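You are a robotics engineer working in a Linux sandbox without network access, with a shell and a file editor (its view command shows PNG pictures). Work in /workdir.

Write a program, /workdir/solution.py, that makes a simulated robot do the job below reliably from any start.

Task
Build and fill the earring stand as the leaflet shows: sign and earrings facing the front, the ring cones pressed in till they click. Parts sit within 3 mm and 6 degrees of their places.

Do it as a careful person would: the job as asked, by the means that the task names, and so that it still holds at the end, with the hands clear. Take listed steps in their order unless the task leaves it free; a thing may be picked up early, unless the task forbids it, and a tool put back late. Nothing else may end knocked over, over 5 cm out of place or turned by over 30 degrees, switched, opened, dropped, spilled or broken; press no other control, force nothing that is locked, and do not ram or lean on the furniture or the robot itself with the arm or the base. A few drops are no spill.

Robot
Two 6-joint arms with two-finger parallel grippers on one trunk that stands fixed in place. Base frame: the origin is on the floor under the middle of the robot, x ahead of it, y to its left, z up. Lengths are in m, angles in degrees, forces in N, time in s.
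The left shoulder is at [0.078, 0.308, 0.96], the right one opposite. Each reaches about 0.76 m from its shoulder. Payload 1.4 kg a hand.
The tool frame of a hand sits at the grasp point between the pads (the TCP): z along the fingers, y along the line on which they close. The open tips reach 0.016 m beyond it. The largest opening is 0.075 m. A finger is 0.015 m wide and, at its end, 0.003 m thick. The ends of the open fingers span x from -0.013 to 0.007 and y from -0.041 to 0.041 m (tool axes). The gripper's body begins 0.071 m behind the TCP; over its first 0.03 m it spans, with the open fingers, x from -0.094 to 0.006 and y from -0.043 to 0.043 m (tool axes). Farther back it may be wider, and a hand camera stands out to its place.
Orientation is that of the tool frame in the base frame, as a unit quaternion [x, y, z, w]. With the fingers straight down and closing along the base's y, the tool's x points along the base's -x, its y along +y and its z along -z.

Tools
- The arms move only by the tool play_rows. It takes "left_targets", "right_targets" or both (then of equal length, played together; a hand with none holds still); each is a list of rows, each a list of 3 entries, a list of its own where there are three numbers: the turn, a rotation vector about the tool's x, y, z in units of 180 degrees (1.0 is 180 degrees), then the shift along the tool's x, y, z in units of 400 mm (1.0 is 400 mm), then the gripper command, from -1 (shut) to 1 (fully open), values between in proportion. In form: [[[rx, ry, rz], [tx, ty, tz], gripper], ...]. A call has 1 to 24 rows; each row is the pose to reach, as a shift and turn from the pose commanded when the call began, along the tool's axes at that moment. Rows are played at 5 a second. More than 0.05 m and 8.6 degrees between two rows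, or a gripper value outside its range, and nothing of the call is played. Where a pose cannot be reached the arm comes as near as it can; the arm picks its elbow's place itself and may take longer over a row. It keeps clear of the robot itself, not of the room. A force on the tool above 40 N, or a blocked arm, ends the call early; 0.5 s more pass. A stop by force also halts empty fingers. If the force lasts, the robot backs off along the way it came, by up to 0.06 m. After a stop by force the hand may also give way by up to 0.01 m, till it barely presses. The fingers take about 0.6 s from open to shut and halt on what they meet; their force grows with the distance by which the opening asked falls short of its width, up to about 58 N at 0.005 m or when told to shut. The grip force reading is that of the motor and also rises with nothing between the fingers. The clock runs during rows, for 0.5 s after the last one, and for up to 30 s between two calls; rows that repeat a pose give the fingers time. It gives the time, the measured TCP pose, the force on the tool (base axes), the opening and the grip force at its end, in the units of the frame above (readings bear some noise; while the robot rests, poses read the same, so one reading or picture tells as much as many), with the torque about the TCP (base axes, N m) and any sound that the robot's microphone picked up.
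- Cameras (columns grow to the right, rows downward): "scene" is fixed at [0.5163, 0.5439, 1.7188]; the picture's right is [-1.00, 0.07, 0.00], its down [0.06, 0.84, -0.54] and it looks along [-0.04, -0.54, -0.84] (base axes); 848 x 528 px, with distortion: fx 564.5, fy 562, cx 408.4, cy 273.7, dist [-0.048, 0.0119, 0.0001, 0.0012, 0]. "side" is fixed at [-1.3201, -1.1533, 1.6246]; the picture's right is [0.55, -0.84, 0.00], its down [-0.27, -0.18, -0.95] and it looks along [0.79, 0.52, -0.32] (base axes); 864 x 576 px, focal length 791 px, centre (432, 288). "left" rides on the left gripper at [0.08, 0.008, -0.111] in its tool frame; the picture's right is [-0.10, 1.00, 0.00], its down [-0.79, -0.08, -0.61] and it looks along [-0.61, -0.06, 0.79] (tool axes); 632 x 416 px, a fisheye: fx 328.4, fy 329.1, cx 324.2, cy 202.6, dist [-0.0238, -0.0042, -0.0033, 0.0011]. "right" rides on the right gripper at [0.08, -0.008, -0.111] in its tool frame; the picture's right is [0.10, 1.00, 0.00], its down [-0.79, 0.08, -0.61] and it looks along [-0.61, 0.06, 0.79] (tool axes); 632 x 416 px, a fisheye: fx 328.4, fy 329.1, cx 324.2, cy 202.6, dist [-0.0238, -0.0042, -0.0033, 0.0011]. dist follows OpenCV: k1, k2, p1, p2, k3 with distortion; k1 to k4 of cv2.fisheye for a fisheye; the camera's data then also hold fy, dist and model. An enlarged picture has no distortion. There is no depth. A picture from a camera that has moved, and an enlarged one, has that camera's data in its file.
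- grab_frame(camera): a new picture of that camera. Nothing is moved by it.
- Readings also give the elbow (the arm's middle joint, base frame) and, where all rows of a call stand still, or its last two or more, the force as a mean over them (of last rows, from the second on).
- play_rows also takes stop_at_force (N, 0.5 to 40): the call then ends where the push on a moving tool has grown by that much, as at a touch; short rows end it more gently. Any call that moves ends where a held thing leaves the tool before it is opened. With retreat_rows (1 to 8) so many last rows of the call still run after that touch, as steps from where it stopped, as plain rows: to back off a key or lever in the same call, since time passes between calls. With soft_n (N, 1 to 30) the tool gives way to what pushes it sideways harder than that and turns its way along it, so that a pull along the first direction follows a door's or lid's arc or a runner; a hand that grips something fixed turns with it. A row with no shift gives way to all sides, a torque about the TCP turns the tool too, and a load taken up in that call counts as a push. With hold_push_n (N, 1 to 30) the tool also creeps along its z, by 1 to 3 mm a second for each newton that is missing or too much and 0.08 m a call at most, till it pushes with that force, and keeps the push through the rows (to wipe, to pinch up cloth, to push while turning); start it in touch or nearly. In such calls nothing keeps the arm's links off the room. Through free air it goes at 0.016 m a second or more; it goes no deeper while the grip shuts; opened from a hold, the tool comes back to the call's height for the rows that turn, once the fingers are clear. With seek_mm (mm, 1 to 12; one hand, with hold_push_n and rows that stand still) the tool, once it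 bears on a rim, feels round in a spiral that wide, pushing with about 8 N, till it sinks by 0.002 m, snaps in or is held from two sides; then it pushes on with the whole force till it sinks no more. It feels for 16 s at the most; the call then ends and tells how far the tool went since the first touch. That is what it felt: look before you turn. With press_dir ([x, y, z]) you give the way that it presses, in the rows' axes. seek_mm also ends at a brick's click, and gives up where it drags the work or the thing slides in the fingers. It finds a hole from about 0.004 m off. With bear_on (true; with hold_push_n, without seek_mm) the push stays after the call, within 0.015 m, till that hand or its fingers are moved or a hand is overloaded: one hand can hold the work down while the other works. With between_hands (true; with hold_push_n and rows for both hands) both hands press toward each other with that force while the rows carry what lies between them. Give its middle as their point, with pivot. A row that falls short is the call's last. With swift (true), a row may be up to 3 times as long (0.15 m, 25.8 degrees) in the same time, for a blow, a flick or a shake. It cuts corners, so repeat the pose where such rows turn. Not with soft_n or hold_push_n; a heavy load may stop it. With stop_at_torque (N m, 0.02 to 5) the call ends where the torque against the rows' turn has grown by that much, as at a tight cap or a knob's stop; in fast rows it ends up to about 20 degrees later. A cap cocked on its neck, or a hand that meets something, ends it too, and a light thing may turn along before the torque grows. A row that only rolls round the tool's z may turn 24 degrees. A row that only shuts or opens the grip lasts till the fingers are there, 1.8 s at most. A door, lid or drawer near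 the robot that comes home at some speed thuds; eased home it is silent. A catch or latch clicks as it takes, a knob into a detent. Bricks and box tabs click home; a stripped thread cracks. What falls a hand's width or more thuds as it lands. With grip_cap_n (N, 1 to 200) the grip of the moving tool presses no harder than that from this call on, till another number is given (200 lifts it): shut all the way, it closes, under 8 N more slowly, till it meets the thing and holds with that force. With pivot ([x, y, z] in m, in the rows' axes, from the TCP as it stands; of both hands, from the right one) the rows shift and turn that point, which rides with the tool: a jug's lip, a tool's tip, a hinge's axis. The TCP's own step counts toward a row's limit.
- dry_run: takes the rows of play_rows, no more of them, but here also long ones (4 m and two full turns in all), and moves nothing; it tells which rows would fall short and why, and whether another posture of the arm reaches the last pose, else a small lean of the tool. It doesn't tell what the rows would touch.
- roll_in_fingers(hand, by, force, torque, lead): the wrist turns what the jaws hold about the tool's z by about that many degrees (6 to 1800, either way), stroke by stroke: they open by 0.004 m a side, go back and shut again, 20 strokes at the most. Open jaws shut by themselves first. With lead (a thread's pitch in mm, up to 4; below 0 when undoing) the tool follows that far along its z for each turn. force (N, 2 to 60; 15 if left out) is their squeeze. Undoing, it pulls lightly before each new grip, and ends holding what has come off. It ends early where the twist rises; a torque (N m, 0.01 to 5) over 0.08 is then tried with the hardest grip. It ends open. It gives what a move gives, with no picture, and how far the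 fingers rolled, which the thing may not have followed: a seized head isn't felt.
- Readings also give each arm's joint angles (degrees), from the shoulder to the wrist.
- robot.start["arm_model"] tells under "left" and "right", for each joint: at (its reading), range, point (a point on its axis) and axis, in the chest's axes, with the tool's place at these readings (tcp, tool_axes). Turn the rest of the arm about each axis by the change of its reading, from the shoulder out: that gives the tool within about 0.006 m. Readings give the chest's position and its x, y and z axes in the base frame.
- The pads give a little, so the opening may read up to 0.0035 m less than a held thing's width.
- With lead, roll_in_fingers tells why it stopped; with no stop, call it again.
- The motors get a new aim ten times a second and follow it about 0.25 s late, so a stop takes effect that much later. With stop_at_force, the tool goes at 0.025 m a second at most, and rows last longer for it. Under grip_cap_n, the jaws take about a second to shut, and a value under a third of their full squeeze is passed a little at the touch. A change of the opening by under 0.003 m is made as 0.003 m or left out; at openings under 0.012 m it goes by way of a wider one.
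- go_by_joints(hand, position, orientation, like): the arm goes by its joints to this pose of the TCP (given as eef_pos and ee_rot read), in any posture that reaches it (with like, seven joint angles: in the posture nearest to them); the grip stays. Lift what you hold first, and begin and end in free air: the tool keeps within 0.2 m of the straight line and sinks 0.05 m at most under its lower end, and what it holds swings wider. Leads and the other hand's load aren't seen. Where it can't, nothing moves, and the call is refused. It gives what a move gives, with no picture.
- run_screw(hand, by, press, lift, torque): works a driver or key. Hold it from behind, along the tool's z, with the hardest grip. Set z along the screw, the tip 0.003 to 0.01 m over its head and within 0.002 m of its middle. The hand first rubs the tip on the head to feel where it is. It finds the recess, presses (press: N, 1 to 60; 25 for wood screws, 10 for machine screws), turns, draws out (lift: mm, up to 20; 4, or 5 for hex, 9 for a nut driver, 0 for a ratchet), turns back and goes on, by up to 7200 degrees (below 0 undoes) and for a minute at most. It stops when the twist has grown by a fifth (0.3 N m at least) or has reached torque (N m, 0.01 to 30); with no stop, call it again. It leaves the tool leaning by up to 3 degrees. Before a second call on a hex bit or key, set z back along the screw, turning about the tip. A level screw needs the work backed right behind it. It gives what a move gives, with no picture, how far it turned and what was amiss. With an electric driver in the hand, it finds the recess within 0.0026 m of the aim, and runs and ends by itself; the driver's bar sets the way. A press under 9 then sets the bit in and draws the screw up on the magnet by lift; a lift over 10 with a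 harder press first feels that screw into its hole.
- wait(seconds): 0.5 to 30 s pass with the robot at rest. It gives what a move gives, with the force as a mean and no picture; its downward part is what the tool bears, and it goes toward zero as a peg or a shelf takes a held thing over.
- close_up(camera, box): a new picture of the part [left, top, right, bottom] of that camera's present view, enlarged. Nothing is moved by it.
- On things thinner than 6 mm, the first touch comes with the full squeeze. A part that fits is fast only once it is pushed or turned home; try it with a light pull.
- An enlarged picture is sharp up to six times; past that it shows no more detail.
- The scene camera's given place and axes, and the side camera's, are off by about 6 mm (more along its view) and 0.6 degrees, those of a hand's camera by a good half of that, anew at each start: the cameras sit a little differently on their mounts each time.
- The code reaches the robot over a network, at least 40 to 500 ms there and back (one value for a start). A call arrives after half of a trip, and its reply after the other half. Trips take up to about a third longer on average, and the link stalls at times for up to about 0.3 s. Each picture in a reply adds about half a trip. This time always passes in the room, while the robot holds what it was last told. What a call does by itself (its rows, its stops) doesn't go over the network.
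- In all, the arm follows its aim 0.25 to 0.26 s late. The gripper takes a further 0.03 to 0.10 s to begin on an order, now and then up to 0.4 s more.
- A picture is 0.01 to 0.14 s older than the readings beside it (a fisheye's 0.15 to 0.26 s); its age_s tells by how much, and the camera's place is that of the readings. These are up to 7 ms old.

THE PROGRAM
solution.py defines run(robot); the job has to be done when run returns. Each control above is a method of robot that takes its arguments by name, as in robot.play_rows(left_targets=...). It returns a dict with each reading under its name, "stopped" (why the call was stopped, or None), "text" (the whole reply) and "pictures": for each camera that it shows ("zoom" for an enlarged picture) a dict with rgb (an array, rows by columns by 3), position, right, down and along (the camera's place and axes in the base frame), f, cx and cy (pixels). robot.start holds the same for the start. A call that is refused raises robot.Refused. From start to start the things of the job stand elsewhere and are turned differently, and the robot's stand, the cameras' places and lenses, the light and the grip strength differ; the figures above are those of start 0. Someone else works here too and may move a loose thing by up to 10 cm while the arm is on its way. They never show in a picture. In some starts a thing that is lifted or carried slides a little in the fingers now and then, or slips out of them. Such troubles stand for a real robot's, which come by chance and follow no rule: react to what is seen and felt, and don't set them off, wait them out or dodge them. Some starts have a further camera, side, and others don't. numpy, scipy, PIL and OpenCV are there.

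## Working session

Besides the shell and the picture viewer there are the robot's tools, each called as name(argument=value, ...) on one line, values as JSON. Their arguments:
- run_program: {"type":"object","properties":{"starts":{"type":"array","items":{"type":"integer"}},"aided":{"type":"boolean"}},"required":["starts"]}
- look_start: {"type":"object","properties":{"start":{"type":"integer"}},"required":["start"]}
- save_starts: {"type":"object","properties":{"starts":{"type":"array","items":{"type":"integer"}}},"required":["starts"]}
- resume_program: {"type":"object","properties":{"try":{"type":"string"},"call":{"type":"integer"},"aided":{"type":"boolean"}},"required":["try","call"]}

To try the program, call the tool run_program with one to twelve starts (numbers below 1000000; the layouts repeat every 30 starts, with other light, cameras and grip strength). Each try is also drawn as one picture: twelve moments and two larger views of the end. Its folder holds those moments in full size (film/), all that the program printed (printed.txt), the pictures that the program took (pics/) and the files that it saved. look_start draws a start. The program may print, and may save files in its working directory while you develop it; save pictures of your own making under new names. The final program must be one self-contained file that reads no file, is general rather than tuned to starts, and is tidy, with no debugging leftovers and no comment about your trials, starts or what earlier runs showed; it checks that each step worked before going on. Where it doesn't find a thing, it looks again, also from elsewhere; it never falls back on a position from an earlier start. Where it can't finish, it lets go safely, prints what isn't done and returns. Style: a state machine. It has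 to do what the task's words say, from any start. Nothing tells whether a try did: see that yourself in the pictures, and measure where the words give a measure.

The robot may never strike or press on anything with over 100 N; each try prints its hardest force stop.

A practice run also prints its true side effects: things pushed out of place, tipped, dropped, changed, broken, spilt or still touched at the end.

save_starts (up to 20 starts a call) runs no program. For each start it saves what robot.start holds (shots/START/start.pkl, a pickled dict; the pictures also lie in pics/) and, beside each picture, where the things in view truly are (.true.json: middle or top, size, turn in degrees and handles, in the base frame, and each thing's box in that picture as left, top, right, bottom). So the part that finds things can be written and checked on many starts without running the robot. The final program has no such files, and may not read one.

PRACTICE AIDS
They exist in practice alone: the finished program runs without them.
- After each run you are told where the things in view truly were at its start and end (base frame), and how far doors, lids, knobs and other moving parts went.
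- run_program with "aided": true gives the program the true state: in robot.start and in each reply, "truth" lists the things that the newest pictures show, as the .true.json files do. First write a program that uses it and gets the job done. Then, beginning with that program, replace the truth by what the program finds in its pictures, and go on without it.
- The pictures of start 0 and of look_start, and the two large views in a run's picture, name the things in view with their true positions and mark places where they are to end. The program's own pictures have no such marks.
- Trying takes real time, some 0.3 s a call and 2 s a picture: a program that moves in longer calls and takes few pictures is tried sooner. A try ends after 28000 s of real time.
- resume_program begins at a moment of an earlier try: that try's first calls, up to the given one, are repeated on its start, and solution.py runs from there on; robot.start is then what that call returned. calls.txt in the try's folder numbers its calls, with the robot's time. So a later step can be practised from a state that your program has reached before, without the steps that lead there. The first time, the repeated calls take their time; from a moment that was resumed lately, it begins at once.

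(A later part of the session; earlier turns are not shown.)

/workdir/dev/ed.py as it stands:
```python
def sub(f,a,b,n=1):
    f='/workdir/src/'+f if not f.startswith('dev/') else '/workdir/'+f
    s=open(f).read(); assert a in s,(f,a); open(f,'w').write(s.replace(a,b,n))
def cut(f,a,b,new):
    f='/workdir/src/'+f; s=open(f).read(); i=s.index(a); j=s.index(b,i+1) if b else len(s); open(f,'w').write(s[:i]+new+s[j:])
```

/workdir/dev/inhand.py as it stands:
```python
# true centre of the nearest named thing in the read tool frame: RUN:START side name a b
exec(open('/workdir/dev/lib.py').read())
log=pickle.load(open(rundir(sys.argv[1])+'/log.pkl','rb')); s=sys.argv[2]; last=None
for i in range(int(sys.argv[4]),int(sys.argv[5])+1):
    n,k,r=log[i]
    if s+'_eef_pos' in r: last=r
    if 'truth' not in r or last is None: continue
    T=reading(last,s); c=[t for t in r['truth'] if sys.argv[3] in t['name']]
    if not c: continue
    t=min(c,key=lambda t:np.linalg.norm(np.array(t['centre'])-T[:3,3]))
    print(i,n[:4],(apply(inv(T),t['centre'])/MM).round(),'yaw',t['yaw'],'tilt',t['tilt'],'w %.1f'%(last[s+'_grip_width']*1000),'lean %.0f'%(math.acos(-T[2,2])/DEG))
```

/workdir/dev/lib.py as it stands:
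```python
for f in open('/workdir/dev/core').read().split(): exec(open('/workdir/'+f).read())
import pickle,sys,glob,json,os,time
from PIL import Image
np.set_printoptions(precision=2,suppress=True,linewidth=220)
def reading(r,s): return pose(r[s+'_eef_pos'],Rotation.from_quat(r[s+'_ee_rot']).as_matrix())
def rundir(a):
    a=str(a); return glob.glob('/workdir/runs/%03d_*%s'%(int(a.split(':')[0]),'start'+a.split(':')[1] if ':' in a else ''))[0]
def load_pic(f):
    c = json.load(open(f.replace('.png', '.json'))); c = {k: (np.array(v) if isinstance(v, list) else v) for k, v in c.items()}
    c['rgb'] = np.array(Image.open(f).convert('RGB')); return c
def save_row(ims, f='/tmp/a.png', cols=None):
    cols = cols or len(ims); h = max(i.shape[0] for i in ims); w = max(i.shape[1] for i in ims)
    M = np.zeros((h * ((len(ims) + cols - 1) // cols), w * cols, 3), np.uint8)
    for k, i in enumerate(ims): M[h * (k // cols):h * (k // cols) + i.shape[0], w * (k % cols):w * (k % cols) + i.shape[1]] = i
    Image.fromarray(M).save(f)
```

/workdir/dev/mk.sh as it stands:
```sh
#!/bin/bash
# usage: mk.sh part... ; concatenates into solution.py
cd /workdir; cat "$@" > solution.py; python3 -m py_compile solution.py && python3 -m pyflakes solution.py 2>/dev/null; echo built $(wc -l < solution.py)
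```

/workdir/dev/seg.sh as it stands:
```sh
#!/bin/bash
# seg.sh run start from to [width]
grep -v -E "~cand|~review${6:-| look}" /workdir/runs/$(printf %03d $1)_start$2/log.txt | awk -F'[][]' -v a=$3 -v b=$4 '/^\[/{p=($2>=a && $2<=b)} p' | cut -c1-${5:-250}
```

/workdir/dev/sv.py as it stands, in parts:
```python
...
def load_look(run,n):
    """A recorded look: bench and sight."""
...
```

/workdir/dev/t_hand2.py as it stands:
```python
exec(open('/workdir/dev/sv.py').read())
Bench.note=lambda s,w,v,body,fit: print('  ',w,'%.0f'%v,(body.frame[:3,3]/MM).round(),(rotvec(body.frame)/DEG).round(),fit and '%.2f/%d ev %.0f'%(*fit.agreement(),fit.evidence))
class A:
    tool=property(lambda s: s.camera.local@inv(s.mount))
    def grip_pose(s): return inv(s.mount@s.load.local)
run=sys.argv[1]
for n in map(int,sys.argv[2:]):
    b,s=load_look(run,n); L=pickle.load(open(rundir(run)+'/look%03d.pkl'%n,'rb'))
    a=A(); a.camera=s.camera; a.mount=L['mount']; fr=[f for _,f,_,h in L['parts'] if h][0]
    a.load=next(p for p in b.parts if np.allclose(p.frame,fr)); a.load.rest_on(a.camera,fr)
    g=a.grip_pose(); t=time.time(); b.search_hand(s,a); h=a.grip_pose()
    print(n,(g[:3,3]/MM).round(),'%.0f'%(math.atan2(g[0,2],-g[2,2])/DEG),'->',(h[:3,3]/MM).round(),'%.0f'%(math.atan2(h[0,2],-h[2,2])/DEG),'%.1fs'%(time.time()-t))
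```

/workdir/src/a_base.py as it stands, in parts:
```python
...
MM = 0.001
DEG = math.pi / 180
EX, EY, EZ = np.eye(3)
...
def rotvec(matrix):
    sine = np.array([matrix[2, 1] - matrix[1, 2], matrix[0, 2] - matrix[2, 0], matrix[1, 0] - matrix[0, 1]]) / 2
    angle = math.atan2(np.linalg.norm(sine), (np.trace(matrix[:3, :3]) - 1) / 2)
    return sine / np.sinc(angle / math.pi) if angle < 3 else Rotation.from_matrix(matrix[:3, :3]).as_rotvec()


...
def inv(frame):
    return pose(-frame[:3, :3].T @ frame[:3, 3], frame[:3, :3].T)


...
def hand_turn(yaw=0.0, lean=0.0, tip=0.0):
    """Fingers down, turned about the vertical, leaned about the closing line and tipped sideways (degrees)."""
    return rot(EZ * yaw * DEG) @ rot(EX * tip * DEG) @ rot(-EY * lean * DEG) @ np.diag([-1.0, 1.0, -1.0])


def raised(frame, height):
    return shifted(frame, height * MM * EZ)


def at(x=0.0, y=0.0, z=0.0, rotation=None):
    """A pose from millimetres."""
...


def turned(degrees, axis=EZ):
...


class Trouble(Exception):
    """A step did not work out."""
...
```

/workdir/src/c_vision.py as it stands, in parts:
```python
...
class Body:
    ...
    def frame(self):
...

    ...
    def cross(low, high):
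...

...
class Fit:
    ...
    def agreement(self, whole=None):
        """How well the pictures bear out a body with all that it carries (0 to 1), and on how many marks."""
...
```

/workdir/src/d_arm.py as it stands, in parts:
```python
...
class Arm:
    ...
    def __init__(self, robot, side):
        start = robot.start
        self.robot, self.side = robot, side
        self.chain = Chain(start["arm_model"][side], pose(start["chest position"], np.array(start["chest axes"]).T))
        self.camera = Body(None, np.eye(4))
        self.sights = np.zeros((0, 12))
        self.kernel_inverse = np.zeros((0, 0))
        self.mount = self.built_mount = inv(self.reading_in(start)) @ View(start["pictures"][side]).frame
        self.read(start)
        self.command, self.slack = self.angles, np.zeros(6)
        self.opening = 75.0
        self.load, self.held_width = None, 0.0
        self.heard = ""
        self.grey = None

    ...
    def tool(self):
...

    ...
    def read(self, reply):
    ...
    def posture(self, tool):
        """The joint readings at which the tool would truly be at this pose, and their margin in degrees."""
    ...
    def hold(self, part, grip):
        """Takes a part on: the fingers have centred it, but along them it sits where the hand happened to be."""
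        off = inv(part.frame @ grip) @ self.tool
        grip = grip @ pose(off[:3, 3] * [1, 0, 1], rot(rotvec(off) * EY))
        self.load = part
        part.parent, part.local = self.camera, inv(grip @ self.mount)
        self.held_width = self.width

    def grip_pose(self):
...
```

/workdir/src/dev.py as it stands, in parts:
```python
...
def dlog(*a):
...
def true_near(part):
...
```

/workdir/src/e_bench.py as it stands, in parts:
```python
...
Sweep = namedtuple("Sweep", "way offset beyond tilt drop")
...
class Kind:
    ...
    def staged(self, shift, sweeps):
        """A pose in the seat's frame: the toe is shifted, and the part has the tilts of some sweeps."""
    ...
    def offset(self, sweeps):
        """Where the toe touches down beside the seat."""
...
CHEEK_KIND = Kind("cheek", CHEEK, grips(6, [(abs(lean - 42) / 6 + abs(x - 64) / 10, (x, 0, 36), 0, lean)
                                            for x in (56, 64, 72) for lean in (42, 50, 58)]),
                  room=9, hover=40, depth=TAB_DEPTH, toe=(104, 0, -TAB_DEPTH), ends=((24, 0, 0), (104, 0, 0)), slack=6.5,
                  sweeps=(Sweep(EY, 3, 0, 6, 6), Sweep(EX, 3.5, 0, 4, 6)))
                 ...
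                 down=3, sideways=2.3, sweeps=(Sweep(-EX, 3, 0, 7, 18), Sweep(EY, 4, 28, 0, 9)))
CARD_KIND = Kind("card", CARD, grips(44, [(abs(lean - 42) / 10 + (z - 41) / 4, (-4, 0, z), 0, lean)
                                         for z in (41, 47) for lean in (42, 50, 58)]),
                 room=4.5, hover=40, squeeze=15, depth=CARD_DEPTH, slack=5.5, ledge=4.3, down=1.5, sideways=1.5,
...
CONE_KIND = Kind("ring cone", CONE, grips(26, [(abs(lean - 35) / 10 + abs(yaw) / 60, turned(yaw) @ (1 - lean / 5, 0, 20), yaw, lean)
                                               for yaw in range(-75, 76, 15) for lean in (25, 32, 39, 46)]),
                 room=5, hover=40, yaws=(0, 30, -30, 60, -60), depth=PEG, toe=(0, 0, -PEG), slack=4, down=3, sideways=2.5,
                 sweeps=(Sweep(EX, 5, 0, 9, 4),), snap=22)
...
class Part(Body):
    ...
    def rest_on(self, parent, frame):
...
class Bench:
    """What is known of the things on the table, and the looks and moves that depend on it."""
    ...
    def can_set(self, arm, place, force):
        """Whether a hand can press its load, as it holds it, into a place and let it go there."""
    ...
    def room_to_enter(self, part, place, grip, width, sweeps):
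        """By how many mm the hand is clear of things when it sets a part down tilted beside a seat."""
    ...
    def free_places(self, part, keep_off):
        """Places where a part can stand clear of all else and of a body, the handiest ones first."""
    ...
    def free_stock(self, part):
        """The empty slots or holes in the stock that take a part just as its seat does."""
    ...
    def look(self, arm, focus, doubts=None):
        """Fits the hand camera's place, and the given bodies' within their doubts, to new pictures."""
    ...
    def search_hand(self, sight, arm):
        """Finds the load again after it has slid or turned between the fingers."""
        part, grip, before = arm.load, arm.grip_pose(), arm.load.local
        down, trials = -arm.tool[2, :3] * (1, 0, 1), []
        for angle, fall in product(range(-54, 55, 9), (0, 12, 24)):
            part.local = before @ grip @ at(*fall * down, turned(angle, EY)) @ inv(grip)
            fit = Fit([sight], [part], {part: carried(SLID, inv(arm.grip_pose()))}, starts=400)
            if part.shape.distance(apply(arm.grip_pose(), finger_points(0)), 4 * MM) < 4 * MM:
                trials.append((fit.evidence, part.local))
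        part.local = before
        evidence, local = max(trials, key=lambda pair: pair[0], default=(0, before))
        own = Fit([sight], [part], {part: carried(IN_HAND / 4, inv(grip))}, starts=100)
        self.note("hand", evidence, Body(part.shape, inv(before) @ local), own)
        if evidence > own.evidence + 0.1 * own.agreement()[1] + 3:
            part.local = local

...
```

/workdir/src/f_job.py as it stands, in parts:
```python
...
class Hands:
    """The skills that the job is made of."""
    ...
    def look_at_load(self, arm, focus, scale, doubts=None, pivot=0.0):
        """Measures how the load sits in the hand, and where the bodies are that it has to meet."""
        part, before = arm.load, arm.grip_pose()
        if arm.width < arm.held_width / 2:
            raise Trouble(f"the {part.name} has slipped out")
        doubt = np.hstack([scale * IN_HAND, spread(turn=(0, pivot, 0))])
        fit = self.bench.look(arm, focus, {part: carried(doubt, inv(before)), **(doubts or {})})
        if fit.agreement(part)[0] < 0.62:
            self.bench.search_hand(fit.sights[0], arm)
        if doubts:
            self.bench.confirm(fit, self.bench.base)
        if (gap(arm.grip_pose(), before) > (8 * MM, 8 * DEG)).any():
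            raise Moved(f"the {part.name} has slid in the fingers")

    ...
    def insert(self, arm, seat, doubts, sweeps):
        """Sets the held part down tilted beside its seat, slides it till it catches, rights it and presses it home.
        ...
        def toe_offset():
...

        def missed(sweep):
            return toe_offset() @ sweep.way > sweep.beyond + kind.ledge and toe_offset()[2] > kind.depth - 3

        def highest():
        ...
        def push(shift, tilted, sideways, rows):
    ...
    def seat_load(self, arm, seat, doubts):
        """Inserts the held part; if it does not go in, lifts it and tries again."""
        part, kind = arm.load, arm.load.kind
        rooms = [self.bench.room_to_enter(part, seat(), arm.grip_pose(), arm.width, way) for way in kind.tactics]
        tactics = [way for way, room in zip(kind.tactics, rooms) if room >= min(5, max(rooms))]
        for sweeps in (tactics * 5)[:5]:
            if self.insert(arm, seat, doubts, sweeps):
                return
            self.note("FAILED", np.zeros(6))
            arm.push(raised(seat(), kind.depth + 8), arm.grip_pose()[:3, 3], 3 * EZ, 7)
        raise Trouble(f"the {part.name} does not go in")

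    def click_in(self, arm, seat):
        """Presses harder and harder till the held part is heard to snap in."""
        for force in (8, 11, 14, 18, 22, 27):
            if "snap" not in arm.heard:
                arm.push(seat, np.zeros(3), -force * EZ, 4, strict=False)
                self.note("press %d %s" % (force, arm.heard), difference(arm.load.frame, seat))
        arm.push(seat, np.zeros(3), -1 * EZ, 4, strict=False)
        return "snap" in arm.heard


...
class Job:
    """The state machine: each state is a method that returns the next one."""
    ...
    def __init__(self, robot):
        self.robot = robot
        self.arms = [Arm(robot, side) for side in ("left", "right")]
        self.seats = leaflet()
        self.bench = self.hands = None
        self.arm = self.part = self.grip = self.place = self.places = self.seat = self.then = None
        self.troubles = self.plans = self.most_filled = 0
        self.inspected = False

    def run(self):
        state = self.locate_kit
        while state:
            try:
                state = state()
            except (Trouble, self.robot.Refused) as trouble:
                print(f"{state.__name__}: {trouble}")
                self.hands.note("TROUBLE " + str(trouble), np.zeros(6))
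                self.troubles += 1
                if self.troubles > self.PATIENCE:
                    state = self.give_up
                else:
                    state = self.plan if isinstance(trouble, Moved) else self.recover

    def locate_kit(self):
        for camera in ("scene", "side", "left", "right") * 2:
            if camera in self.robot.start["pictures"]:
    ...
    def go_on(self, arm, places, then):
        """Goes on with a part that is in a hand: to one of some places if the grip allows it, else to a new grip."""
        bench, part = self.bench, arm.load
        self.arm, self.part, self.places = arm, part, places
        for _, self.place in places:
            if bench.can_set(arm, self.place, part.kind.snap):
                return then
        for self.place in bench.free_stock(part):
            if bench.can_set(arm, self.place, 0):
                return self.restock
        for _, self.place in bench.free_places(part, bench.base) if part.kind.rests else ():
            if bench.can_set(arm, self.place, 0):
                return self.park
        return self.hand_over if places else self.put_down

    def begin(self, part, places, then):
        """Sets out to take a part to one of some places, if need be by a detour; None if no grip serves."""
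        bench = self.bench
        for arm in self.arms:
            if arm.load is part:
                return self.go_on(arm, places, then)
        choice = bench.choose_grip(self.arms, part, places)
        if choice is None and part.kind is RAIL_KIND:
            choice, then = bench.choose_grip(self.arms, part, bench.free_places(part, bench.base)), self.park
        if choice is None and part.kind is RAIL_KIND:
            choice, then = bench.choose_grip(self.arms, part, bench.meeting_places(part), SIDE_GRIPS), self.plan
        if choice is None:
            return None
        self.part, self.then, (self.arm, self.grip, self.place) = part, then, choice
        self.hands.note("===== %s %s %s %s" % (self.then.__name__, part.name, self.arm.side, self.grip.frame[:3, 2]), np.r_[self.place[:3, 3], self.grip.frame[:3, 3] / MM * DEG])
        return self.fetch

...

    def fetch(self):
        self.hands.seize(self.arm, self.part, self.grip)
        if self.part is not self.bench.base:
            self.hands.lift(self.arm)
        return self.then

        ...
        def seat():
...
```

```bash
cd /workdir && cat > /tmp/p1.py <<'EOF'
exec(open('/workdir/dev/ed.py').read())
sub('d_arm.py','''        self.load, self.held_width = None, 0.0
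''','''        self.load, self.held_width, self.last_seen = None, 0.0, None
''')
sub('d_arm.py','''        self.held_width = self.width
''','''        self.held_width, self.last_seen = self.width, part.local
''')
sub('e_bench.py','''        """Finds the load again after it has slid or turned between the fingers."""
        part, grip, before = arm.load, arm.grip_pose(), arm.load.local
        down, trials = -arm.tool[2, :3] * (1, 0, 1), []
        for angle, fall in product(range(-54, 55, 9), (0, 12, 24)):
            part.local = before @ grip @ at(*fall * down, turned(angle, EY)) @ inv(grip)
''','''        """Finds the load again after it has slid or turned between the fingers, from where it was last seen clearly."""
        part, grip, before = arm.load, arm.grip_pose(), arm.load.local
        down, trials = -arm.tool[2, :3] * (1, 0, 1), []
        for angle, fall in product(range(-54, 55, 9), (0, 12, 24)):
            part.local = inv(arm.mount) @ at(*fall * down, turned(angle, EY)) @ arm.mount @ arm.last_seen
''')
sub('f_job.py','''            self.bench.search_hand(fit.sights[0], arm)
''','''            self.bench.search_hand(fit.sights[0], arm)
        else:
            arm.last_seen = part.local
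''')
sub('f_job.py','''        def missed(sweep):
            return toe_offset() @ sweep.way > sweep.beyond + kind.ledge and toe_offset()[2] > kind.depth - 3
''','''        def past(sweep):
            return toe_offset() @ sweep.way > sweep.beyond + kind.ledge and toe_offset()[2] > kind.depth - 3

        def missed(sweep):
            """The toe may only seem to have run past the seat, where the part has turned in the fingers."""
            if past(sweep):
                look(2 * kind.pivot)
                self.trace.append("L" + str(toe_offset().round(1)))
            return past(sweep)
''')
sub('f_job.py','(tactics * 5)[:5]','(tactics * 3)[:3]')
sub('f_job.py','(8, 11, 14, 18, 22, 27)','(8, 11, 14, 18, 22, 27, 31)')
sub('f_job.py','''        self.inspected = False

    def run''','''        self.inspected = self.regrip = False

    def run''')
sub('f_job.py','''                if self.troubles > self.PATIENCE:
                    state = self.give_up
                else:
                    state = self.plan if isinstance(trouble, Moved) else self.recover
''','''                if self.troubles > self.PATIENCE:
                    state = self.give_up
                elif isinstance(trouble, Moved):
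                    state = self.plan
                else:
                    self.regrip, state = state == self.fit_in, self.recover
''')
cut('f_job.py','''        bench, part = self.bench, arm.load
        self.arm, self.part, self.places = arm, part, places
''','''    def begin(self''','''        bench, part = self.bench, arm.load
        self.arm, self.part, self.places = arm, part, places
        direct = [(place, part.kind.snap, then) for _, place in places]
        detours = [(place, 0, self.restock) for place in bench.free_stock(part)]
        if part.kind.rests:
            detours += [(place, 0, self.park) for _, place in bench.free_places(part, bench.base)]
        for self.place, force, state in detours + direct if self.regrip else direct + detours:
            if bench.can_set(arm, self.place, force):
                return state
        return self.hand_over if places else self.put_down

''')
sub('f_job.py','''    def fetch(self):
''','''    def fetch(self):
        self.regrip = False
''')
sub('e_bench.py','''(z - 41) / 4, (-4, 0, z), 0, lean)
                                         for z in (41, 47) for''','''(z - 35) / 4, (-4, 0, z), 0, lean)
                                         for z in (35, 41, 47) for''')
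EOF
python3 /tmp/p1.py && sed -i 's/a.load.rest_on(a.camera,fr)$/a.load.rest_on(a.camera,fr); a.last_seen=last if "last" in dir() else a.load.local; last=a.last_seen/' dev/t_hand2.py && dev/seg.sh 31 146 135 175 150 NONE | sed -E 's/ +/ /g; s/\[ /[/g' | head -30; python3 dev/t_tilt.py 0,2,5,4 card
```

```text
[144] look032 l 0.75/970 cam 1.7 0.2 cheek 0.81/204 moved 0.1 0.1 base 0.85/202 moved 0.1 0.1 0.2s
[144] [-7.4 -0.3 7.2] [-6.8 0.5 6.4] [-6.5 1.4 6.2] [-6.1 1.9 6.1] [-5.9 1.6 5.9] [-4.3 0.4 7. ] [0.7 1.2 3.4] [1.1 1.7 3.4] [0.9 0.7 0.
 pressed [1.9 0.1 -0.6] [0.1 -0.9 -0.1]
[149] look033 l 0.74/1194 cam 1.0 0.2 base 0.80/538 moved 0.1 0.1 cheek 0.78/342 moved 0.4 0.2 0.3s
[149] sits right cheek [0.3 0.2 0. ] [0. 0. -0.2]
[149] ===== fit_in cheek left [0.67 0. -0.74] [372.6 136.7 771.3] [64. 0. 36.]
[153] look034 l 0.73/765 cam 1.8 0.2 cheek 0.72/332 moved 0.4 0.5 0.2s
[156] look035 l 0.71/804 cam 1.1 0.1 cheek 0.73/333 moved 0.1 0.2 0.6s
[156] hover [2.3 1.8 0.9] [0.1 -0.4 0.2]
[159] look036 l 0.71/817 cam 0.9 0.2 cheek 0.72/337 moved 0.1 0.0 0.6s
[159] hover [0.1 -0.7 1.2] [-0.1 0. -0. ]
[161] grip 5.5 [-1.4 -1.1 -0.6] [0. 0.1 -0.2]
[163] lifted [5.9 1.1 15.5] [0. -1.6 0.1]
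[168] look037 l 0.62/748 cam 0.6 0.2 cheek 0.46/268 moved 2.9 5.3 1.7s
[168] ~hand 29.98 [74. -1. 79.] [1. 13. 0.] 0.35/190 ev -10
[168] TROUBLE the cheek has slid in the fingers [0. 0. 0.] [0. 0. 0.]
[173] look038 l 0.67/831 cam 1.3 0.6 cheek 0.54/228 moved 0.0 0.1 base 0.79/275 moved 0.4 0.2 cheek 0.79/105 moved 0.5 0.2 1.1s
[173] ~hand 29.19 [84. 1. 52.] [-1. 14. 0.] 0.54/228 ev 28
0 red card of th r [ 0.77  0.   -0.64] z35 +x9:4/17 +x14:2/15 +x19:1/14
0 green card of  r [ 0.67  0.   -0.74] z35 +x9:9/12 +x14:2/10 +x19:-0/8
0 blue card of t r [ 0.77  0.   -0.64] z35 +x9:4/10 +x14:2/8 +x19:1/6
0 blue card of t r [ 0.67  0.   -0.74] z35 +x9:17/18 +x14:10/16 +x19:2/15
0 red card of th r [ 0.67  0.   -0.74] z35 +x9:14/15 +x14:11/13 +x19:2/12
0 green card of  r [ 0.67  0.   -0.74] z35 +x9:14/11 +x14:10/9 +x19:2/7
0 green card of  r [ 0.67  0.   -0.74] z35 +x9:17/20 +x14:13/19 +x19:6/17
0 blue card of t r [ 0.67  0.   -0.74] z35 +x9:14/17 +x14:13/16 +x19:6/15
0 red card of th r [ 0.67  0.   -0.74] z35 +x9:14/14 +x14:13/12 +x19:6/11
2 red card of th r [ 0.77  0.   -0.64] z35 +x9:4/12 +x14:2/10 +x19:1/8
2 green card of  r [ 0.77  0.   -0.64] z35 +x9:14/7 +x14:10/4 +x19:3/0
2 blue card of t l [ 0.77  0.   -0.64] z35 +x9:4/19 +x14:2/18 +x19:1/16
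2 blue card of t r [ 0.67  0.   -0.74] z35 +x9:17/12 +x14:10/11 +x19:2/9
2 red card of th r [ 0.67  0.   -0.74] z35 +x9:14/8 +x14:11/5 +x19:2/3
2 green card of  l [ 0.85  0.   -0.53] z35 +x9:14/24 +x14:14/22 +x19:13/21
2 green card of  r [ 0.67  0.   -0.74] z35 +x9:17/15 +x14:13/14 +x19:6/12
2 blue card of t r [ 0.67  0.   -0.74] z35 +x9:14/11 +x14:13/9 +x19:6/7
2 red card of th r [ 0.77  0.   -0.64] z35 +x9:14/7 +x14:14/5 +x19:12/3
5 red card of th r [ 0.77  0.   -0.64] z35 +x9:4/19 +x14:2/17 +x19:1/16
5 green card of  r [ 0.67  0.   -0.74] z35 +x9:9/14 +x14:2/13 +x19:-0/11
5 blue card of t r [ 0.77  0.   -0.64] z35 +x9:4/13 +x14:2/12 +x19:1/10
5 blue card of t r [ 0.67  0.   -0.74] z35 +x9:17/19 +x14:10/18 +x19:2/16
5 red card of th r [ 0.67  0.   -0.74] z35 +x9:14/17 +x14:11/16 +x19:2/14
5 green card of  r [ 0.67  0.   -0.74] z35 +x9:14/14 +x14:10/13 +x19:2/11
5 green card of  r [ 0.67  0.   -0.74] z35 +x9:17/22 +x14:13/21 +x19:6/19
5 blue card of t r [ 0.67  0.   -0.74] z35 +x9:14/19 +x14:13/18 +x19:6/17
5 red card of th r [ 0.67  0.   -0.74] z35 +x9:14/17 +x14:13/15 +x19:6/14
4 red card of th r [ 0.77  0.   -0.64] z35 +x9:4/18 +x14:2/16 +x19:1/15
4 green card of  r [ 0.67  0.   -0.74] z35 +x9:9/13 +x14:2/11 +x19:-0/9
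4 blue card of t r [ 0.77  0.   -0.64] z35 +x9:4/12 +x14:2/10 +x19:1/8
4 blue card of t r [ 0.67  0.   -0.74] z35 +x9:17/18 +x14:10/17 +x19:2/15
4 red card of th r [ 0.67  0.   -0.74] z35 +x9:14/16 +x14:11/15 +x19:2/13
4 green card of  r [ 0.67  0.   -0.74] z35 +x9:14/13 +x14:10/11 +x19:2/9
4 green card of  r [ 0.67  0.   -0.74] z35 +x9:17/21 +x14:13/20 +x19:6/18
4 blue card of t r [ 0.67  0.   -0.74] z35 +x9:14/18 +x14:13/17 +x19:6/16
4 red card of th r [ 0.67  0.   -0.74] z35 +x9:14/15 +x14:13/14 +x19:6/13
```

```bash
cd /workdir && cat > /tmp/t.py <<'EOF'
exec(open('/workdir/dev/sv.py').read())
Bench.note=lambda s,w,v,body,fit: print('  ',w,'%.0f'%v,fit and '%.2f/%d ev %.0f'%(*fit.agreement(),fit.evidence))
class A:
    tool=property(lambda s: s.camera.local@inv(s.mount))
    def grip_pose(s): return inv(s.mount@s.load.local)
run='31:146'
for n in (37,38,39):
    b,s=load_look(run,n); L=pickle.load(open(rundir(run)+'/look%03d.pkl'%n,'rb'))
    a=A(); a.camera=s.camera; a.mount=L['mount']; fr=[f for _,f,_,h in L['parts'] if h][0]
    a.load=next(p for p in b.parts if np.allclose(p.frame,fr)); a.load.rest_on(a.camera,fr)
    a.last_seen=inv(at(64,0,36,hand_turn(0,42))@a.mount)
    g=a.grip_pose(); t=time.time(); b.search_hand(s,a); h=a.grip_pose()
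    print(n,(g[:3,3]/MM).round(),g[:3,1].round(2),'%.0f'%(math.atan2(g[0,2],-g[2,2])/DEG),'->',(h[:3,3]/MM).round(),h[:3,1].round(2),'%.0f'%(math.atan2(h[0,2],-h[2,2])/DEG),'%.1fs'%(time.time()-t))
EOF
python3 /tmp/t.py; python3 dev/inhand.py 31:146 left cheek 160 174 | awk 'NR%2==0'
```

```text
   hand 101 0.35/190 ev -10
37 [59. -4. 41.] [-0.01  1.    0.06] 46 -> [67.  0. 49.] [ 0.01  1.   -0.  ] 44 1.2s
   hand 107 0.54/228 ev 28
38 [64. -4. 35.] [-0.02  1.    0.05] 59 -> [66.  0. 49.] [ 0.01  1.   -0.  ] 44 1.2s
   hand 107 0.55/228 ev 32
39 [64. -4. 35.] [-0.02  1.    0.05] 59 -> [66.  0. 49.] [ 0.01  1.   -0.  ] 45 1.2s
161 play [-28.   3. -18.] yaw -90.0 tilt 0 w 5.5 lean 45
163 play [-16.   1. -10.] yaw -90.0 tilt 1 w 5.5 lean 46
165 grab [-17.   2. -11.] yaw -90.0 tilt 1 w 5.5 lean 46
167 grab [-17.   2. -11.] yaw -90.0 tilt 1 w 5.5 lean 46
169 play [-14.   6.  -8.] yaw -89.0 tilt 9 w 5.5 lean 56
171 clos [-14.   6.  -8.] yaw -89.0 tilt 9 w 5.5 lean 56
173 clos [-14.   6.  -8.] yaw -89.0 tilt 9 w 5.5 lean 56
```

```bash
cd /workdir && cat > dev/e17.py <<'EOF'
Job.PATIENCE=5
CONE_KIND.grips=[g for g in CONE_KIND.grips if abs(g.frame[0,1])>0.45 and g.frame[2,2]>-0.87]
DONE={}
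_seat_load=Hands.seat_load
def seat_load(self,arm,seat,doubts):
    part=arm.load; kind=part.kind
    if kind is CONE_KIND and doubts:
        g=arm.grip_pose(); a=g[:3,2]*[1,1,0]; a/=np.linalg.norm(a); c=np.cross(EZ,a)
        VAR=[('A',EX,5,9),('B',c,4,17),('C',-c,4,17),('D',-a,4,17),('E',a,4,17)]
        if part not in DONE: k=int(abs(part.frame[0,3])*1e5)%5; DONE[part]=[[(k+i)%5 for i in range(5)],[(k+2*i+1)%5 for i in range(5)]]
        while DONE[part]:
            todo=DONE[part][0]
            while todo:
                name,way,off,tilt=VAR[todo.pop(0)]; sweeps=(Sweep(way,off,0,tilt,4),)
                room=self.bench.room_to_enter(part,seat(),arm.grip_pose(),arm.width,sweeps)
                margin=arm.posture(seat()@kind.staged(kind.offset(sweeps),sweeps)@arm.grip_pose())[1]
                if room<2 or margin<2: dlog('VARIANT',name,'skipped',round(room),round(margin)); continue
                before=arm.grip_pose()
                ok=self.insert(arm,seat,doubts,sweeps)
                dlog('VARIANT',name,ok,arm.side,way.round(2),round(room),round(margin),(rotvec(inv(before)@arm.grip_pose())/DEG).round(1),true_near(part))
                if 'snap' in arm.heard: DONE[part]=[]; return
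                for z in (0,6,kind.depth+8): arm.push(raised(seat(),z),arm.grip_pose()[:3,3],2.5*EZ,4)
            DONE[part].pop(0)
            if DONE[part]: raise Trouble('TEST regrip')
    _seat_load(self,arm,seat,doubts)
Hands.seat_load=seat_load
def experiment(robot):
    job=Job(robot); job.seats=[s for s in job.seats if s.kind in (CHEEK_KIND,CONE_KIND)]; job.inspect=job.finish
    job.run(); dlog('END',[s.name for s in job.seats if not s.part])
EOF
dev/mk.sh $(cat dev/core) src/dev.py dev/e17.py
```

```text
built 2119
```

run_program(starts=[190,191,192,193,194,195,196,197], aided=true)

```text
start 190: the program ran to its end; ended at 1288 s after 859 calls; force stops 0; side effects: none; picture: runs/032_start190/film.png
truly, at the start (base frame, m): stepped cheek middle [0.538, 0.29, 0.843], turned -90.0 degrees; stepped cheek middle [0.538, 0.345, 0.843], turned -90.0 degrees; slotted card rail middle [0.294, 0.352, 0.748], turned -90.0 degrees; slotted card rail middle [0.352, 0.066, 0.763], turned -90.0 degrees; slotted card rail middle [0.385, -0.165, 0.763], turned -90.0 degrees; earring sign middle [0.525, 0.455, 0.777], turned 0.0 degrees; red earring card middle [0.472, -0.239, 0.783], turned -90.0 degrees; blue earring card middle [0.472, -0.167, 0.783], turned -90.0 degrees; green earring card middle [0.472, -0.095, 0.783], turned -90.0 degrees; green earring card middle [0.527, -0.095, 0.783], turned -90.0 degrees; red earring card middle [0.527, -0.239, 0.783], turned -90.0 degrees; blue earring card middle [0.527, -0.167, 0.783], turned -90.0 degrees; blue earring card middle [0.582, -0.167, 0.783], turned -90.0 degrees; green earring card middle [0.582, -0.095, 0.783], turned -90.0 degrees; red earring card middle [0.582, -0.239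, 0.783], turned -90.0 degrees; ring cone middle [0.505, 0.4, 0.787], turned -90.0 degrees
truly, at the end (base frame, m): stepped cheek middle [0.436, -0.009, 0.847], turned -91.0 degrees; stepped cheek middle [0.438, 0.187, 0.847], turned -91.0 degrees; slotted card rail middle [0.294, 0.352, 0.748], turned -90.0 degrees; slotted card rail middle [0.353, 0.376, 0.763], turned 90.0 degrees; slotted card rail middle [0.429, -0.325, 0.751], turned -180.0 degrees; earring sign middle [0.525, 0.455, 0.777], turned 0.0 degrees; red earring card middle [0.472, -0.239, 0.783], turned -90.0 degrees; blue earring card middle [0.472, -0.167, 0.783], turned -90.0 degrees; green earring card middle [0.472, -0.095, 0.783], turned -90.0 degrees; green earring card middle [0.527, -0.095, 0.783], turned -90.0 degrees; red earring card middle [0.527, -0.239, 0.783], turned -90.0 degrees; blue earring card middle [0.527, -0.167, 0.783], turned -90.0 degrees; blue earring card middle [0.582, -0.167, 0.783], turned -90.0 degrees; green earring card middle [0.582, -0.095, 0.783], turned -90.0 degrees; red earring card middle [0.582, -0.239, 0.783], turned -90.0 degrees; ring cone middle [0.343, 0.005, 0.792], turned -90.0 degrees
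fit_in: TEST regrip
fit_in: TEST regrip
The earring stand is built and filled.

start 191: the program ran to its end; ended at 1247 s after 843 calls; force stops 0; side effects: none; picture: runs/032_start191/film.png
truly, at the start (base frame, m): stepped cheek middle [0.538, 0.19, 0.843], turned -90.0 degrees; stepped cheek middle [0.538, 0.245, 0.843], turned -90.0 degrees; slotted card rail middle [0.34, 0.315, 0.763], turned -114.0 degrees; slotted card rail middle [0.375, 0.0, 0.763], turned -90.0 degrees; slotted card rail middle [0.385, -0.265, 0.763], turned -90.0 degrees; earring sign middle [0.525, 0.355, 0.777], turned 0.0 degrees; red earring card middle [0.472, -0.339, 0.783], turned -90.0 degrees; blue earring card middle [0.472, -0.267, 0.783], turned -90.0 degrees; green earring card middle [0.472, -0.195, 0.783], turned -90.0 degrees; green earring card middle [0.527, -0.195, 0.783], turned -90.0 degrees; red earring card middle [0.527, -0.339, 0.783], turned -90.0 degrees; blue earring card middle [0.527, -0.267, 0.783], turned -90.0 degrees; blue earring card middle [0.582, -0.267, 0.783], turned -90.0 degrees; green earring card middle [0.582, -0.195, 0.783], turned -90.0 degrees; red earring card middle [0.582, -0.339, 0.783], turned -90.0 degrees; ring cone middle [0.505, 0.3, 0.787], turned -90.0 degrees
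truly, at the end (base frame, m): stepped cheek middle [0.449, -0.081, 0.847], turned -89.0 degrees; stepped cheek middle [0.445, 0.115, 0.847], turned -89.0 degrees; slotted card rail middle [0.34, 0.315, 0.763], turned -114.0 degrees; slotted card rail middle [0.338, -0.249, 0.763], turned -90.0 degrees; slotted card rail middle [0.385, -0.265, 0.763], turned -90.0 degrees; earring sign middle [0.525, 0.355, 0.777], turned 0.0 degrees; red earring card middle [0.472, -0.339, 0.783], turned -90.0 degrees; blue earring card middle [0.472, -0.267, 0.783], turned -90.0 degrees; green earring card middle [0.472, -0.195, 0.783], turned -90.0 degrees; green earring card middle [0.527, -0.195, 0.783], turned -90.0 degrees; red earring card middle [0.527, -0.339, 0.783], turned -90.0 degrees; blue earring card middle [0.527, -0.267, 0.783], turned -90.0 degrees; blue earring card middle [0.582, -0.267, 0.783], turned -90.0 degrees; green earring card middle [0.582, -0.195, 0.783], turned -90.0 degrees; red earring card middle [0.582, -0.339, 0.783], turned -90.0 degrees; ring cone middle [0.356, -0.07, 0.792], turned -88.0 degrees
fit_in: TEST regrip
fit_in: TEST regrip
The earring stand is built and filled.

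start 192: the program ran to its end; ended at 1586 s after 822 calls; force stops 0; side effects: none; picture: runs/032_start192/film.png
truly, at the start (base frame, m): stepped cheek middle [0.538, 0.19, 0.843], turned -90.0 degrees; stepped cheek middle [0.538, 0.245, 0.843], turned -90.0 degrees; slotted card rail middle [0.369, 0.24, 0.763], turned -134.0 degrees; slotted card rail middle [0.375, 0.0, 0.763], turned -90.0 degrees; slotted card rail middle [0.385, -0.265, 0.763], turned -90.0 degrees; earring sign middle [0.525, 0.355, 0.777], turned 0.0 degrees; red earring card middle [0.472, -0.339, 0.783], turned -90.0 degrees; blue earring card middle [0.472, -0.267, 0.783], turned -90.0 degrees; green earring card middle [0.472, -0.195, 0.783], turned -90.0 degrees; green earring card middle [0.527, -0.195, 0.783], turned -90.0 degrees; red earring card middle [0.527, -0.339, 0.783], turned -90.0 degrees; blue earring card middle [0.527, -0.267, 0.783], turned -90.0 degrees; blue earring card middle [0.582, -0.267, 0.783], turned -90.0 degrees; green earring card middle [0.582, -0.195, 0.783], turned -90.0 degrees; red earring card middle [0.582, -0.339, 0.783], turned -90.0 degrees; ring cone middle [0.505, 0.3, 0.787], turned -90.0 degrees
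truly, at the end (base frame, m): stepped cheek middle [0.449, -0.073, 0.847], turned -90.0 degrees; stepped cheek middle [0.448, 0.123, 0.847], turned -90.0 degrees; slotted card rail middle [0.369, 0.24, 0.763], turned -134.0 degrees; slotted card rail middle [0.338, -0.251, 0.763], turned -91.0 degrees; slotted card rail middle [0.386, -0.265, 0.763], turned -90.0 degrees; earring sign middle [0.525, 0.355, 0.777], turned 0.0 degrees; red earring card middle [0.473, -0.339, 0.783], turned -90.0 degrees; blue earring card middle [0.473, -0.267, 0.783], turned -90.0 degrees; green earring card middle [0.473, -0.195, 0.783], turned -90.0 degrees; green earring card middle [0.528, -0.195, 0.783], turned -90.0 degrees; red earring card middle [0.528, -0.339, 0.783], turned -90.0 degrees; blue earring card middle [0.528, -0.267, 0.783], turned -90.0 degrees; blue earring card middle [0.583, -0.267, 0.783], turned -90.0 degrees; green earring card middle [0.583, -0.195, 0.783], turned -90.0 degrees; red earring card middle [0.583, -0.339, 0.783], turned -90.0 degrees; ring cone middle [0.356, -0.061, 0.792], turned -87.0 degrees
fit_in: TEST regrip
fit_in: TEST regrip
The earring stand is built and filled.

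start 193: the program ran to its end; ended at 1374 s after 833 calls; force stops 0; side effects: none; picture: runs/032_start193/film.png
truly, at the start (base frame, m): stepped cheek middle [0.538, 0.24, 0.843], turned -90.0 degrees; stepped cheek middle [0.538, 0.295, 0.843], turned -90.0 degrees; slotted card rail middle [0.35, 0.318, 0.763], turned 110.0 degrees; slotted card rail middle [0.375, 0.05, 0.763], turned -90.0 degrees; slotted card rail middle [0.385, -0.215, 0.763], turned -90.0 degrees; earring sign middle [0.525, 0.405, 0.777], turned 0.0 degrees; red earring card middle [0.472, -0.289, 0.783], turned -90.0 degrees; blue earring card middle [0.472, -0.217, 0.783], turned -90.0 degrees; green earring card middle [0.472, -0.145, 0.783], turned -90.0 degrees; green earring card middle [0.527, -0.145, 0.783], turned -90.0 degrees; red earring card middle [0.527, -0.289, 0.783], turned -90.0 degrees; blue earring card middle [0.527, -0.217, 0.783], turned -90.0 degrees; blue earring card middle [0.582, -0.217, 0.783], turned -90.0 degrees; green earring card middle [0.582, -0.145, 0.783], turned -90.0 degrees; red earring card middle [0.582, -0.289, 0.783], turned -90.0 degrees; ring cone middle [0.505, 0.35, 0.787], turned -90.0 degrees
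truly, at the end (base frame, m): stepped cheek middle [0.451, -0.059, 0.847], turned -90.0 degrees; stepped cheek middle [0.452, 0.137, 0.847], turned -90.0 degrees; slotted card rail middle [0.35, 0.318, 0.763], turned 110.0 degrees; slotted card rail middle [0.431, -0.373, 0.751], turned -179.0 degrees; slotted card rail middle [0.429, -0.424, 0.751], turned -180.0 degrees; earring sign middle [0.525, 0.405, 0.777], turned 0.0 degrees; red earring card middle [0.473, -0.289, 0.783], turned -90.0 degrees; blue earring card middle [0.473, -0.217, 0.783], turned -90.0 degrees; green earring card middle [0.473, -0.145, 0.783], turned -90.0 degrees; green earring card middle [0.528, -0.145, 0.783], turned -90.0 degrees; red earring card middle [0.528, -0.289, 0.783], turned -90.0 degrees; blue earring card middle [0.528, -0.217, 0.783], turned -90.0 degrees; blue earring card middle [0.583, -0.217, 0.783], turned -90.0 degrees; green earring card middle [0.583, -0.145, 0.783], turned -90.0 degrees; red earring card middle [0.583, -0.289, 0.783], turned -90.0 degrees; ring cone middle [0.358, -0.046, 0.792], turned -88.0 degrees
fetch: the rail lies otherwise than it did
fit_in: TEST regrip
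fit_in: TEST regrip
The earring stand is built and filled.

start 194: the program ran to its end; ended at 1388 s after 748 calls; force stops 0; side effects: none; picture: runs/032_start194/film.png
truly, at the start (base frame, m): stepped cheek middle [0.538, 0.29, 0.843], turned -90.0 degrees; stepped cheek middle [0.538, 0.345, 0.843], turned -90.0 degrees; slotted card rail middle [0.332, 0.4, 0.763], turned -95.0 degrees; slotted card rail middle [0.359, 0.113, 0.763], turned 104.0 degrees; slotted card rail middle [0.379, -0.193, 0.763], turned 85.0 degrees; earring sign middle [0.525, 0.455, 0.777], turned 0.0 degrees; red earring card middle [0.472, -0.239, 0.783], turned -90.0 degrees; blue earring card middle [0.472, -0.167, 0.783], turned -90.0 degrees; green earring card middle [0.472, -0.095, 0.783], turned -90.0 degrees; green earring card middle [0.527, -0.095, 0.783], turned -90.0 degrees; red earring card middle [0.527, -0.239, 0.783], turned -90.0 degrees; blue earring card middle [0.527, -0.167, 0.783], turned -90.0 degrees; blue earring card middle [0.582, -0.167, 0.783], turned -90.0 degrees; green earring card middle [0.582, -0.095, 0.783], turned -90.0 degrees; red earring card middle [0.582, -0.239, 0.783], turned -90.0 degrees; ring cone middle [0.505, 0.4, 0.787], turned -90.0 degrees
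truly, at the end (base frame, m): stepped cheek middle [0.438, -0.012, 0.847], turned -91.0 degrees; stepped cheek middle [0.44, 0.184, 0.847], turned -90.0 degrees; slotted card rail middle [0.332, 0.4, 0.763], turned -95.0 degrees; slotted card rail middle [0.381, 0.374, 0.763], turned 90.0 degrees; slotted card rail middle [0.379, -0.193, 0.763], turned 85.0 degrees; earring sign middle [0.525, 0.455, 0.777], turned 0.0 degrees; red earring card middle [0.472, -0.239, 0.783], turned -90.0 degrees; blue earring card middle [0.472, -0.167, 0.783], turned -90.0 degrees; green earring card middle [0.472, -0.095, 0.783], turned -90.0 degrees; green earring card middle [0.527, -0.095, 0.783], turned -90.0 degrees; red earring card middle [0.527, -0.239, 0.783], turned -90.0 degrees; blue earring card middle [0.527, -0.167, 0.783], turned -90.0 degrees; blue earring card middle [0.582, -0.167, 0.783], turned -90.0 degrees; green earring card middle [0.582, -0.095, 0.783], turned -90.0 degrees; red earring card middle [0.582, -0.239, 0.783], turned -90.0 degrees; ring cone middle [0.345, 0.001, 0.792], turned -90.0 degrees
fit_in: TEST regrip
fit_in: TEST regrip
The earring stand is built and filled.

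start 195: the program ran to its end; ended at 1457 s after 874 calls; force stops 0; side effects: none; picture: runs/032_start195/film.png
truly, at the start (base frame, m): stepped cheek middle [0.538, 0.24, 0.843], turned -90.0 degrees; stepped cheek middle [0.538, 0.295, 0.843], turned -90.0 degrees; slotted card rail middle [0.37, 0.315, 0.763], turned -90.0 degrees; slotted card rail middle [0.375, 0.05, 0.763], turned -90.0 degrees; slotted card rail middle [0.426, -0.364, 0.762], turned 95.0 degrees; earring sign middle [0.525, 0.405, 0.777], turned 0.0 degrees; red earring card middle [0.472, -0.289, 0.783], turned -90.0 degrees; blue earring card middle [0.472, -0.217, 0.783], turned -90.0 degrees; green earring card middle [0.472, -0.145, 0.783], turned -90.0 degrees; green earring card middle [0.527, -0.145, 0.783], turned -90.0 degrees; red earring card middle [0.527, -0.289, 0.783], turned -90.0 degrees; blue earring card middle [0.527, -0.217, 0.783], turned -90.0 degrees; blue earring card middle [0.582, -0.217, 0.783], turned -90.0 degrees; green earring card middle [0.582, -0.145, 0.783], turned -90.0 degrees; red earring card middle [0.582, -0.289, 0.783], turned -90.0 degrees; ring cone middle [0.505, 0.35, 0.787], turned -90.0 degrees
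truly, at the end (base frame, m): stepped cheek middle [0.452, -0.057, 0.847], turned -90.0 degrees; stepped cheek middle [0.453, 0.138, 0.847], turned -90.0 degrees; slotted card rail middle [0.371, 0.315, 0.763], turned -90.0 degrees; slotted card rail middle [0.337, 0.327, 0.763], turned -90.0 degrees; slotted card rail middle [0.427, -0.366, 0.762], turned 95.0 degrees; earring sign middle [0.526, 0.405, 0.777], turned 0.0 degrees; red earring card middle [0.473, -0.289, 0.783], turned -90.0 degrees; blue earring card middle [0.473, -0.217, 0.783], turned -90.0 degrees; green earring card middle [0.473, -0.145, 0.783], turned -90.0 degrees; green earring card middle [0.528, -0.145, 0.783], turned -90.0 degrees; red earring card middle [0.528, -0.289, 0.783], turned -90.0 degrees; blue earring card middle [0.528, -0.217, 0.783], turned -90.0 degrees; blue earring card middle [0.583, -0.217, 0.783], turned -90.0 degrees; green earring card middle [0.583, -0.145, 0.783], turned -90.0 degrees; red earring card middle [0.583, -0.289, 0.783], turned -90.0 degrees; ring cone middle [0.359, -0.044, 0.792], turned -90.0 degrees
fit_in: TEST regrip
fit_in: TEST regrip
The earring stand is built and filled.

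start 196: the program ran to its end; ended at 1347 s after 821 calls; force stops 0; side effects: none; picture: runs/032_start196/film.png
truly, at the start (base frame, m): stepped cheek middle [0.538, 0.14, 0.843], turned -90.0 degrees; stepped cheek middle [0.538, 0.195, 0.843], turned -90.0 degrees; slotted card rail middle [0.37, 0.215, 0.763], turned -90.0 degrees; slotted card rail middle [0.375, -0.05, 0.763], turned -90.0 degrees; slotted card rail middle [0.42, -0.376, 0.763], turned -78.0 degrees; earring sign middle [0.525, 0.305, 0.777], turned 0.0 degrees; red earring card middle [0.472, -0.389, 0.783], turned -90.0 degrees; blue earring card middle [0.472, -0.317, 0.783], turned -90.0 degrees; green earring card middle [0.472, -0.245, 0.783], turned -90.0 degrees; green earring card middle [0.527, -0.245, 0.783], turned -90.0 degrees; red earring card middle [0.527, -0.389, 0.783], turned -90.0 degrees; blue earring card middle [0.527, -0.317, 0.783], turned -90.0 degrees; blue earring card middle [0.582, -0.317, 0.783], turned -90.0 degrees; green earring card middle [0.582, -0.245, 0.783], turned -90.0 degrees; red earring card middle [0.582, -0.389, 0.783], turned -90.0 degrees; ring cone middle [0.505, 0.25, 0.787], turned -90.0 degrees
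truly, at the end (base frame, m): stepped cheek middle [0.445, -0.118, 0.847], turned -89.0 degrees; stepped cheek middle [0.44, 0.078, 0.847], turned -89.0 degrees; slotted card rail middle [0.429, 0.375, 0.751], turned 0.0 degrees; slotted card rail middle [0.353, -0.299, 0.763], turned -90.0 degrees; slotted card rail middle [0.42, -0.376, 0.763], turned -78.0 degrees; earring sign middle [0.525, 0.305, 0.777], turned 0.0 degrees; red earring card middle [0.472, -0.389, 0.783], turned -90.0 degrees; blue earring card middle [0.472, -0.317, 0.783], turned -90.0 degrees; green earring card middle [0.472, -0.245, 0.783], turned -90.0 degrees; green earring card middle [0.527, -0.245, 0.783], turned -90.0 degrees; red earring card middle [0.527, -0.389, 0.783], turned -90.0 degrees; blue earring card middle [0.527, -0.317, 0.783], turned -90.0 degrees; blue earring card middle [0.582, -0.317, 0.783], turned -90.0 degrees; green earring card middle [0.582, -0.245, 0.783], turned -90.0 degrees; red earring card middle [0.582, -0.389, 0.783], turned -90.0 degrees; ring cone middle [0.351, -0.107, 0.792], turned -87.0 degrees
fit_in: TEST regrip
fit_in: TEST regrip
The earring stand is built and filled.

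start 197: the program ran to its end; ended at 1357 s after 845 calls; force stops 0; side effects: none; picture: runs/032_start197/film.png
truly, at the start (base frame, m): stepped cheek middle [0.538, 0.19, 0.843], turned -90.0 degrees; stepped cheek middle [0.538, 0.245, 0.843], turned -90.0 degrees; slotted card rail middle [0.326, 0.102, 0.763], turned -92.0 degrees; slotted card rail middle [0.375, 0.0, 0.763], turned -90.0 degrees; slotted card rail middle [0.385, -0.265, 0.763], turned -90.0 degrees; earring sign middle [0.525, 0.355, 0.777], turned 0.0 degrees; red earring card middle [0.472, -0.339, 0.783], turned -90.0 degrees; blue earring card middle [0.472, -0.267, 0.783], turned -90.0 degrees; green earring card middle [0.472, -0.195, 0.783], turned -90.0 degrees; green earring card middle [0.527, -0.195, 0.783], turned -90.0 degrees; red earring card middle [0.527, -0.339, 0.783], turned -90.0 degrees; blue earring card middle [0.527, -0.267, 0.783], turned -90.0 degrees; blue earring card middle [0.582, -0.267, 0.783], turned -90.0 degrees; green earring card middle [0.582, -0.195, 0.783], turned -90.0 degrees; red earring card middle [0.582, -0.339, 0.783], turned -90.0 degrees; ring cone middle [0.505, 0.3, 0.787], turned -90.0 degrees
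truly, at the end (base frame, m): stepped cheek middle [0.445, -0.09, 0.847], turned -90.0 degrees; stepped cheek middle [0.445, 0.106, 0.847], turned -90.0 degrees; slotted card rail middle [0.428, -0.276, 0.763], turned 90.0 degrees; slotted card rail middle [0.338, -0.273, 0.763], turned -90.0 degrees; slotted card rail middle [0.386, -0.265, 0.763], turned -90.0 degrees; earring sign middle [0.526, 0.355, 0.777], turned 0.0 degrees; red earring card middle [0.473, -0.339, 0.783], turned -90.0 degrees; blue earring card middle [0.473, -0.267, 0.783], turned -90.0 degrees; green earring card middle [0.473, -0.195, 0.783], turned -90.0 degrees; green earring card middle [0.528, -0.195, 0.783], turned -90.0 degrees; red earring card middle [0.528, -0.339, 0.783], turned -90.0 degrees; blue earring card middle [0.528, -0.267, 0.783], turned -90.0 degrees; blue earring card middle [0.583, -0.267, 0.783], turned -90.0 degrees; green earring card middle [0.583, -0.195, 0.783], turned -90.0 degrees; red earring card middle [0.583, -0.339, 0.783], turned -90.0 degrees; ring cone middle [0.352, -0.077, 0.792], turned -88.0 degrees
fit_in: TEST regrip
fit_in: TEST regrip
The earring stand is built and filled.
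```

```bash
cd /workdir; cat > dev/var.py <<'EOF'
# per-variant outcome: RUN
import re,glob,sys,collections,numpy as np
R=collections.defaultdict(list)
for d in sorted(glob.glob('/workdir/runs/%03d_start*'%int(sys.argv[1]))):
    txt=open(d+'/log.txt').read(); n=0; tr=''
    for m in re.finditer(r'\[(\d+)\] +(VARIANT[^\n]*|hover|\[[^\n]*\n +pressed[^\n]*)',txt):
        g=m.group(2)
        if g=='hover': n=0
        elif g.startswith('['):
            n+=1
            if n==1: tr=g
        else:
            w=g.split(); R[w[1]].append((w[2],n,d[-3:]+':'+m.group(1),tr,g))
for k in sorted(R):
    v=R[k]; print(k,len(v),'skipped',sum(x[0]=='skipped' for x in v),'failed',sum(x[0]=='False' for x in v),'needed wiggle',sum(x[0]=='True' and x[1]>1 for x in v))
    if len(sys.argv)>2:
      for x in v:
        if x[0]=='False' or (k in sys.argv[2]): print('    ',x[2],x[0][0],x[1],' '.join('%.0f/%.0f/%.0f'%tuple(np.array(t.split(),float)) for t in re.findall(r'\[([^\]]*)\]',x[3])[:-1]),'|',re.sub(r' +',' ',x[4][15:])[:60])
EOF
python3 dev/var.py 32 -; grep -h -E "===== restock|FAILED" runs/032_*/log.txt | cut -c1-40 | awk '{print $2,$3}' | sort | uniq -c
```

```text
A 32 skipped 0 failed 1 needed wiggle 0
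     195:750 F 1 -6/0/13 -5/0/13 -5/1/13 1/-1/12 1/-1/11 1/1/10 1/-0/11 |  left [1. 0. 0.] 14 18 [ 0.1 -0.4 -0.1] ('stepped cheek', [0
B 32 skipped 0 failed 0 needed wiggle 0
C 32 skipped 4 failed 0 needed wiggle 0
D 32 skipped 5 failed 0 needed wiggle 0
E 32 skipped 0 failed 0 needed wiggle 0
      2 FAILED [0.
```

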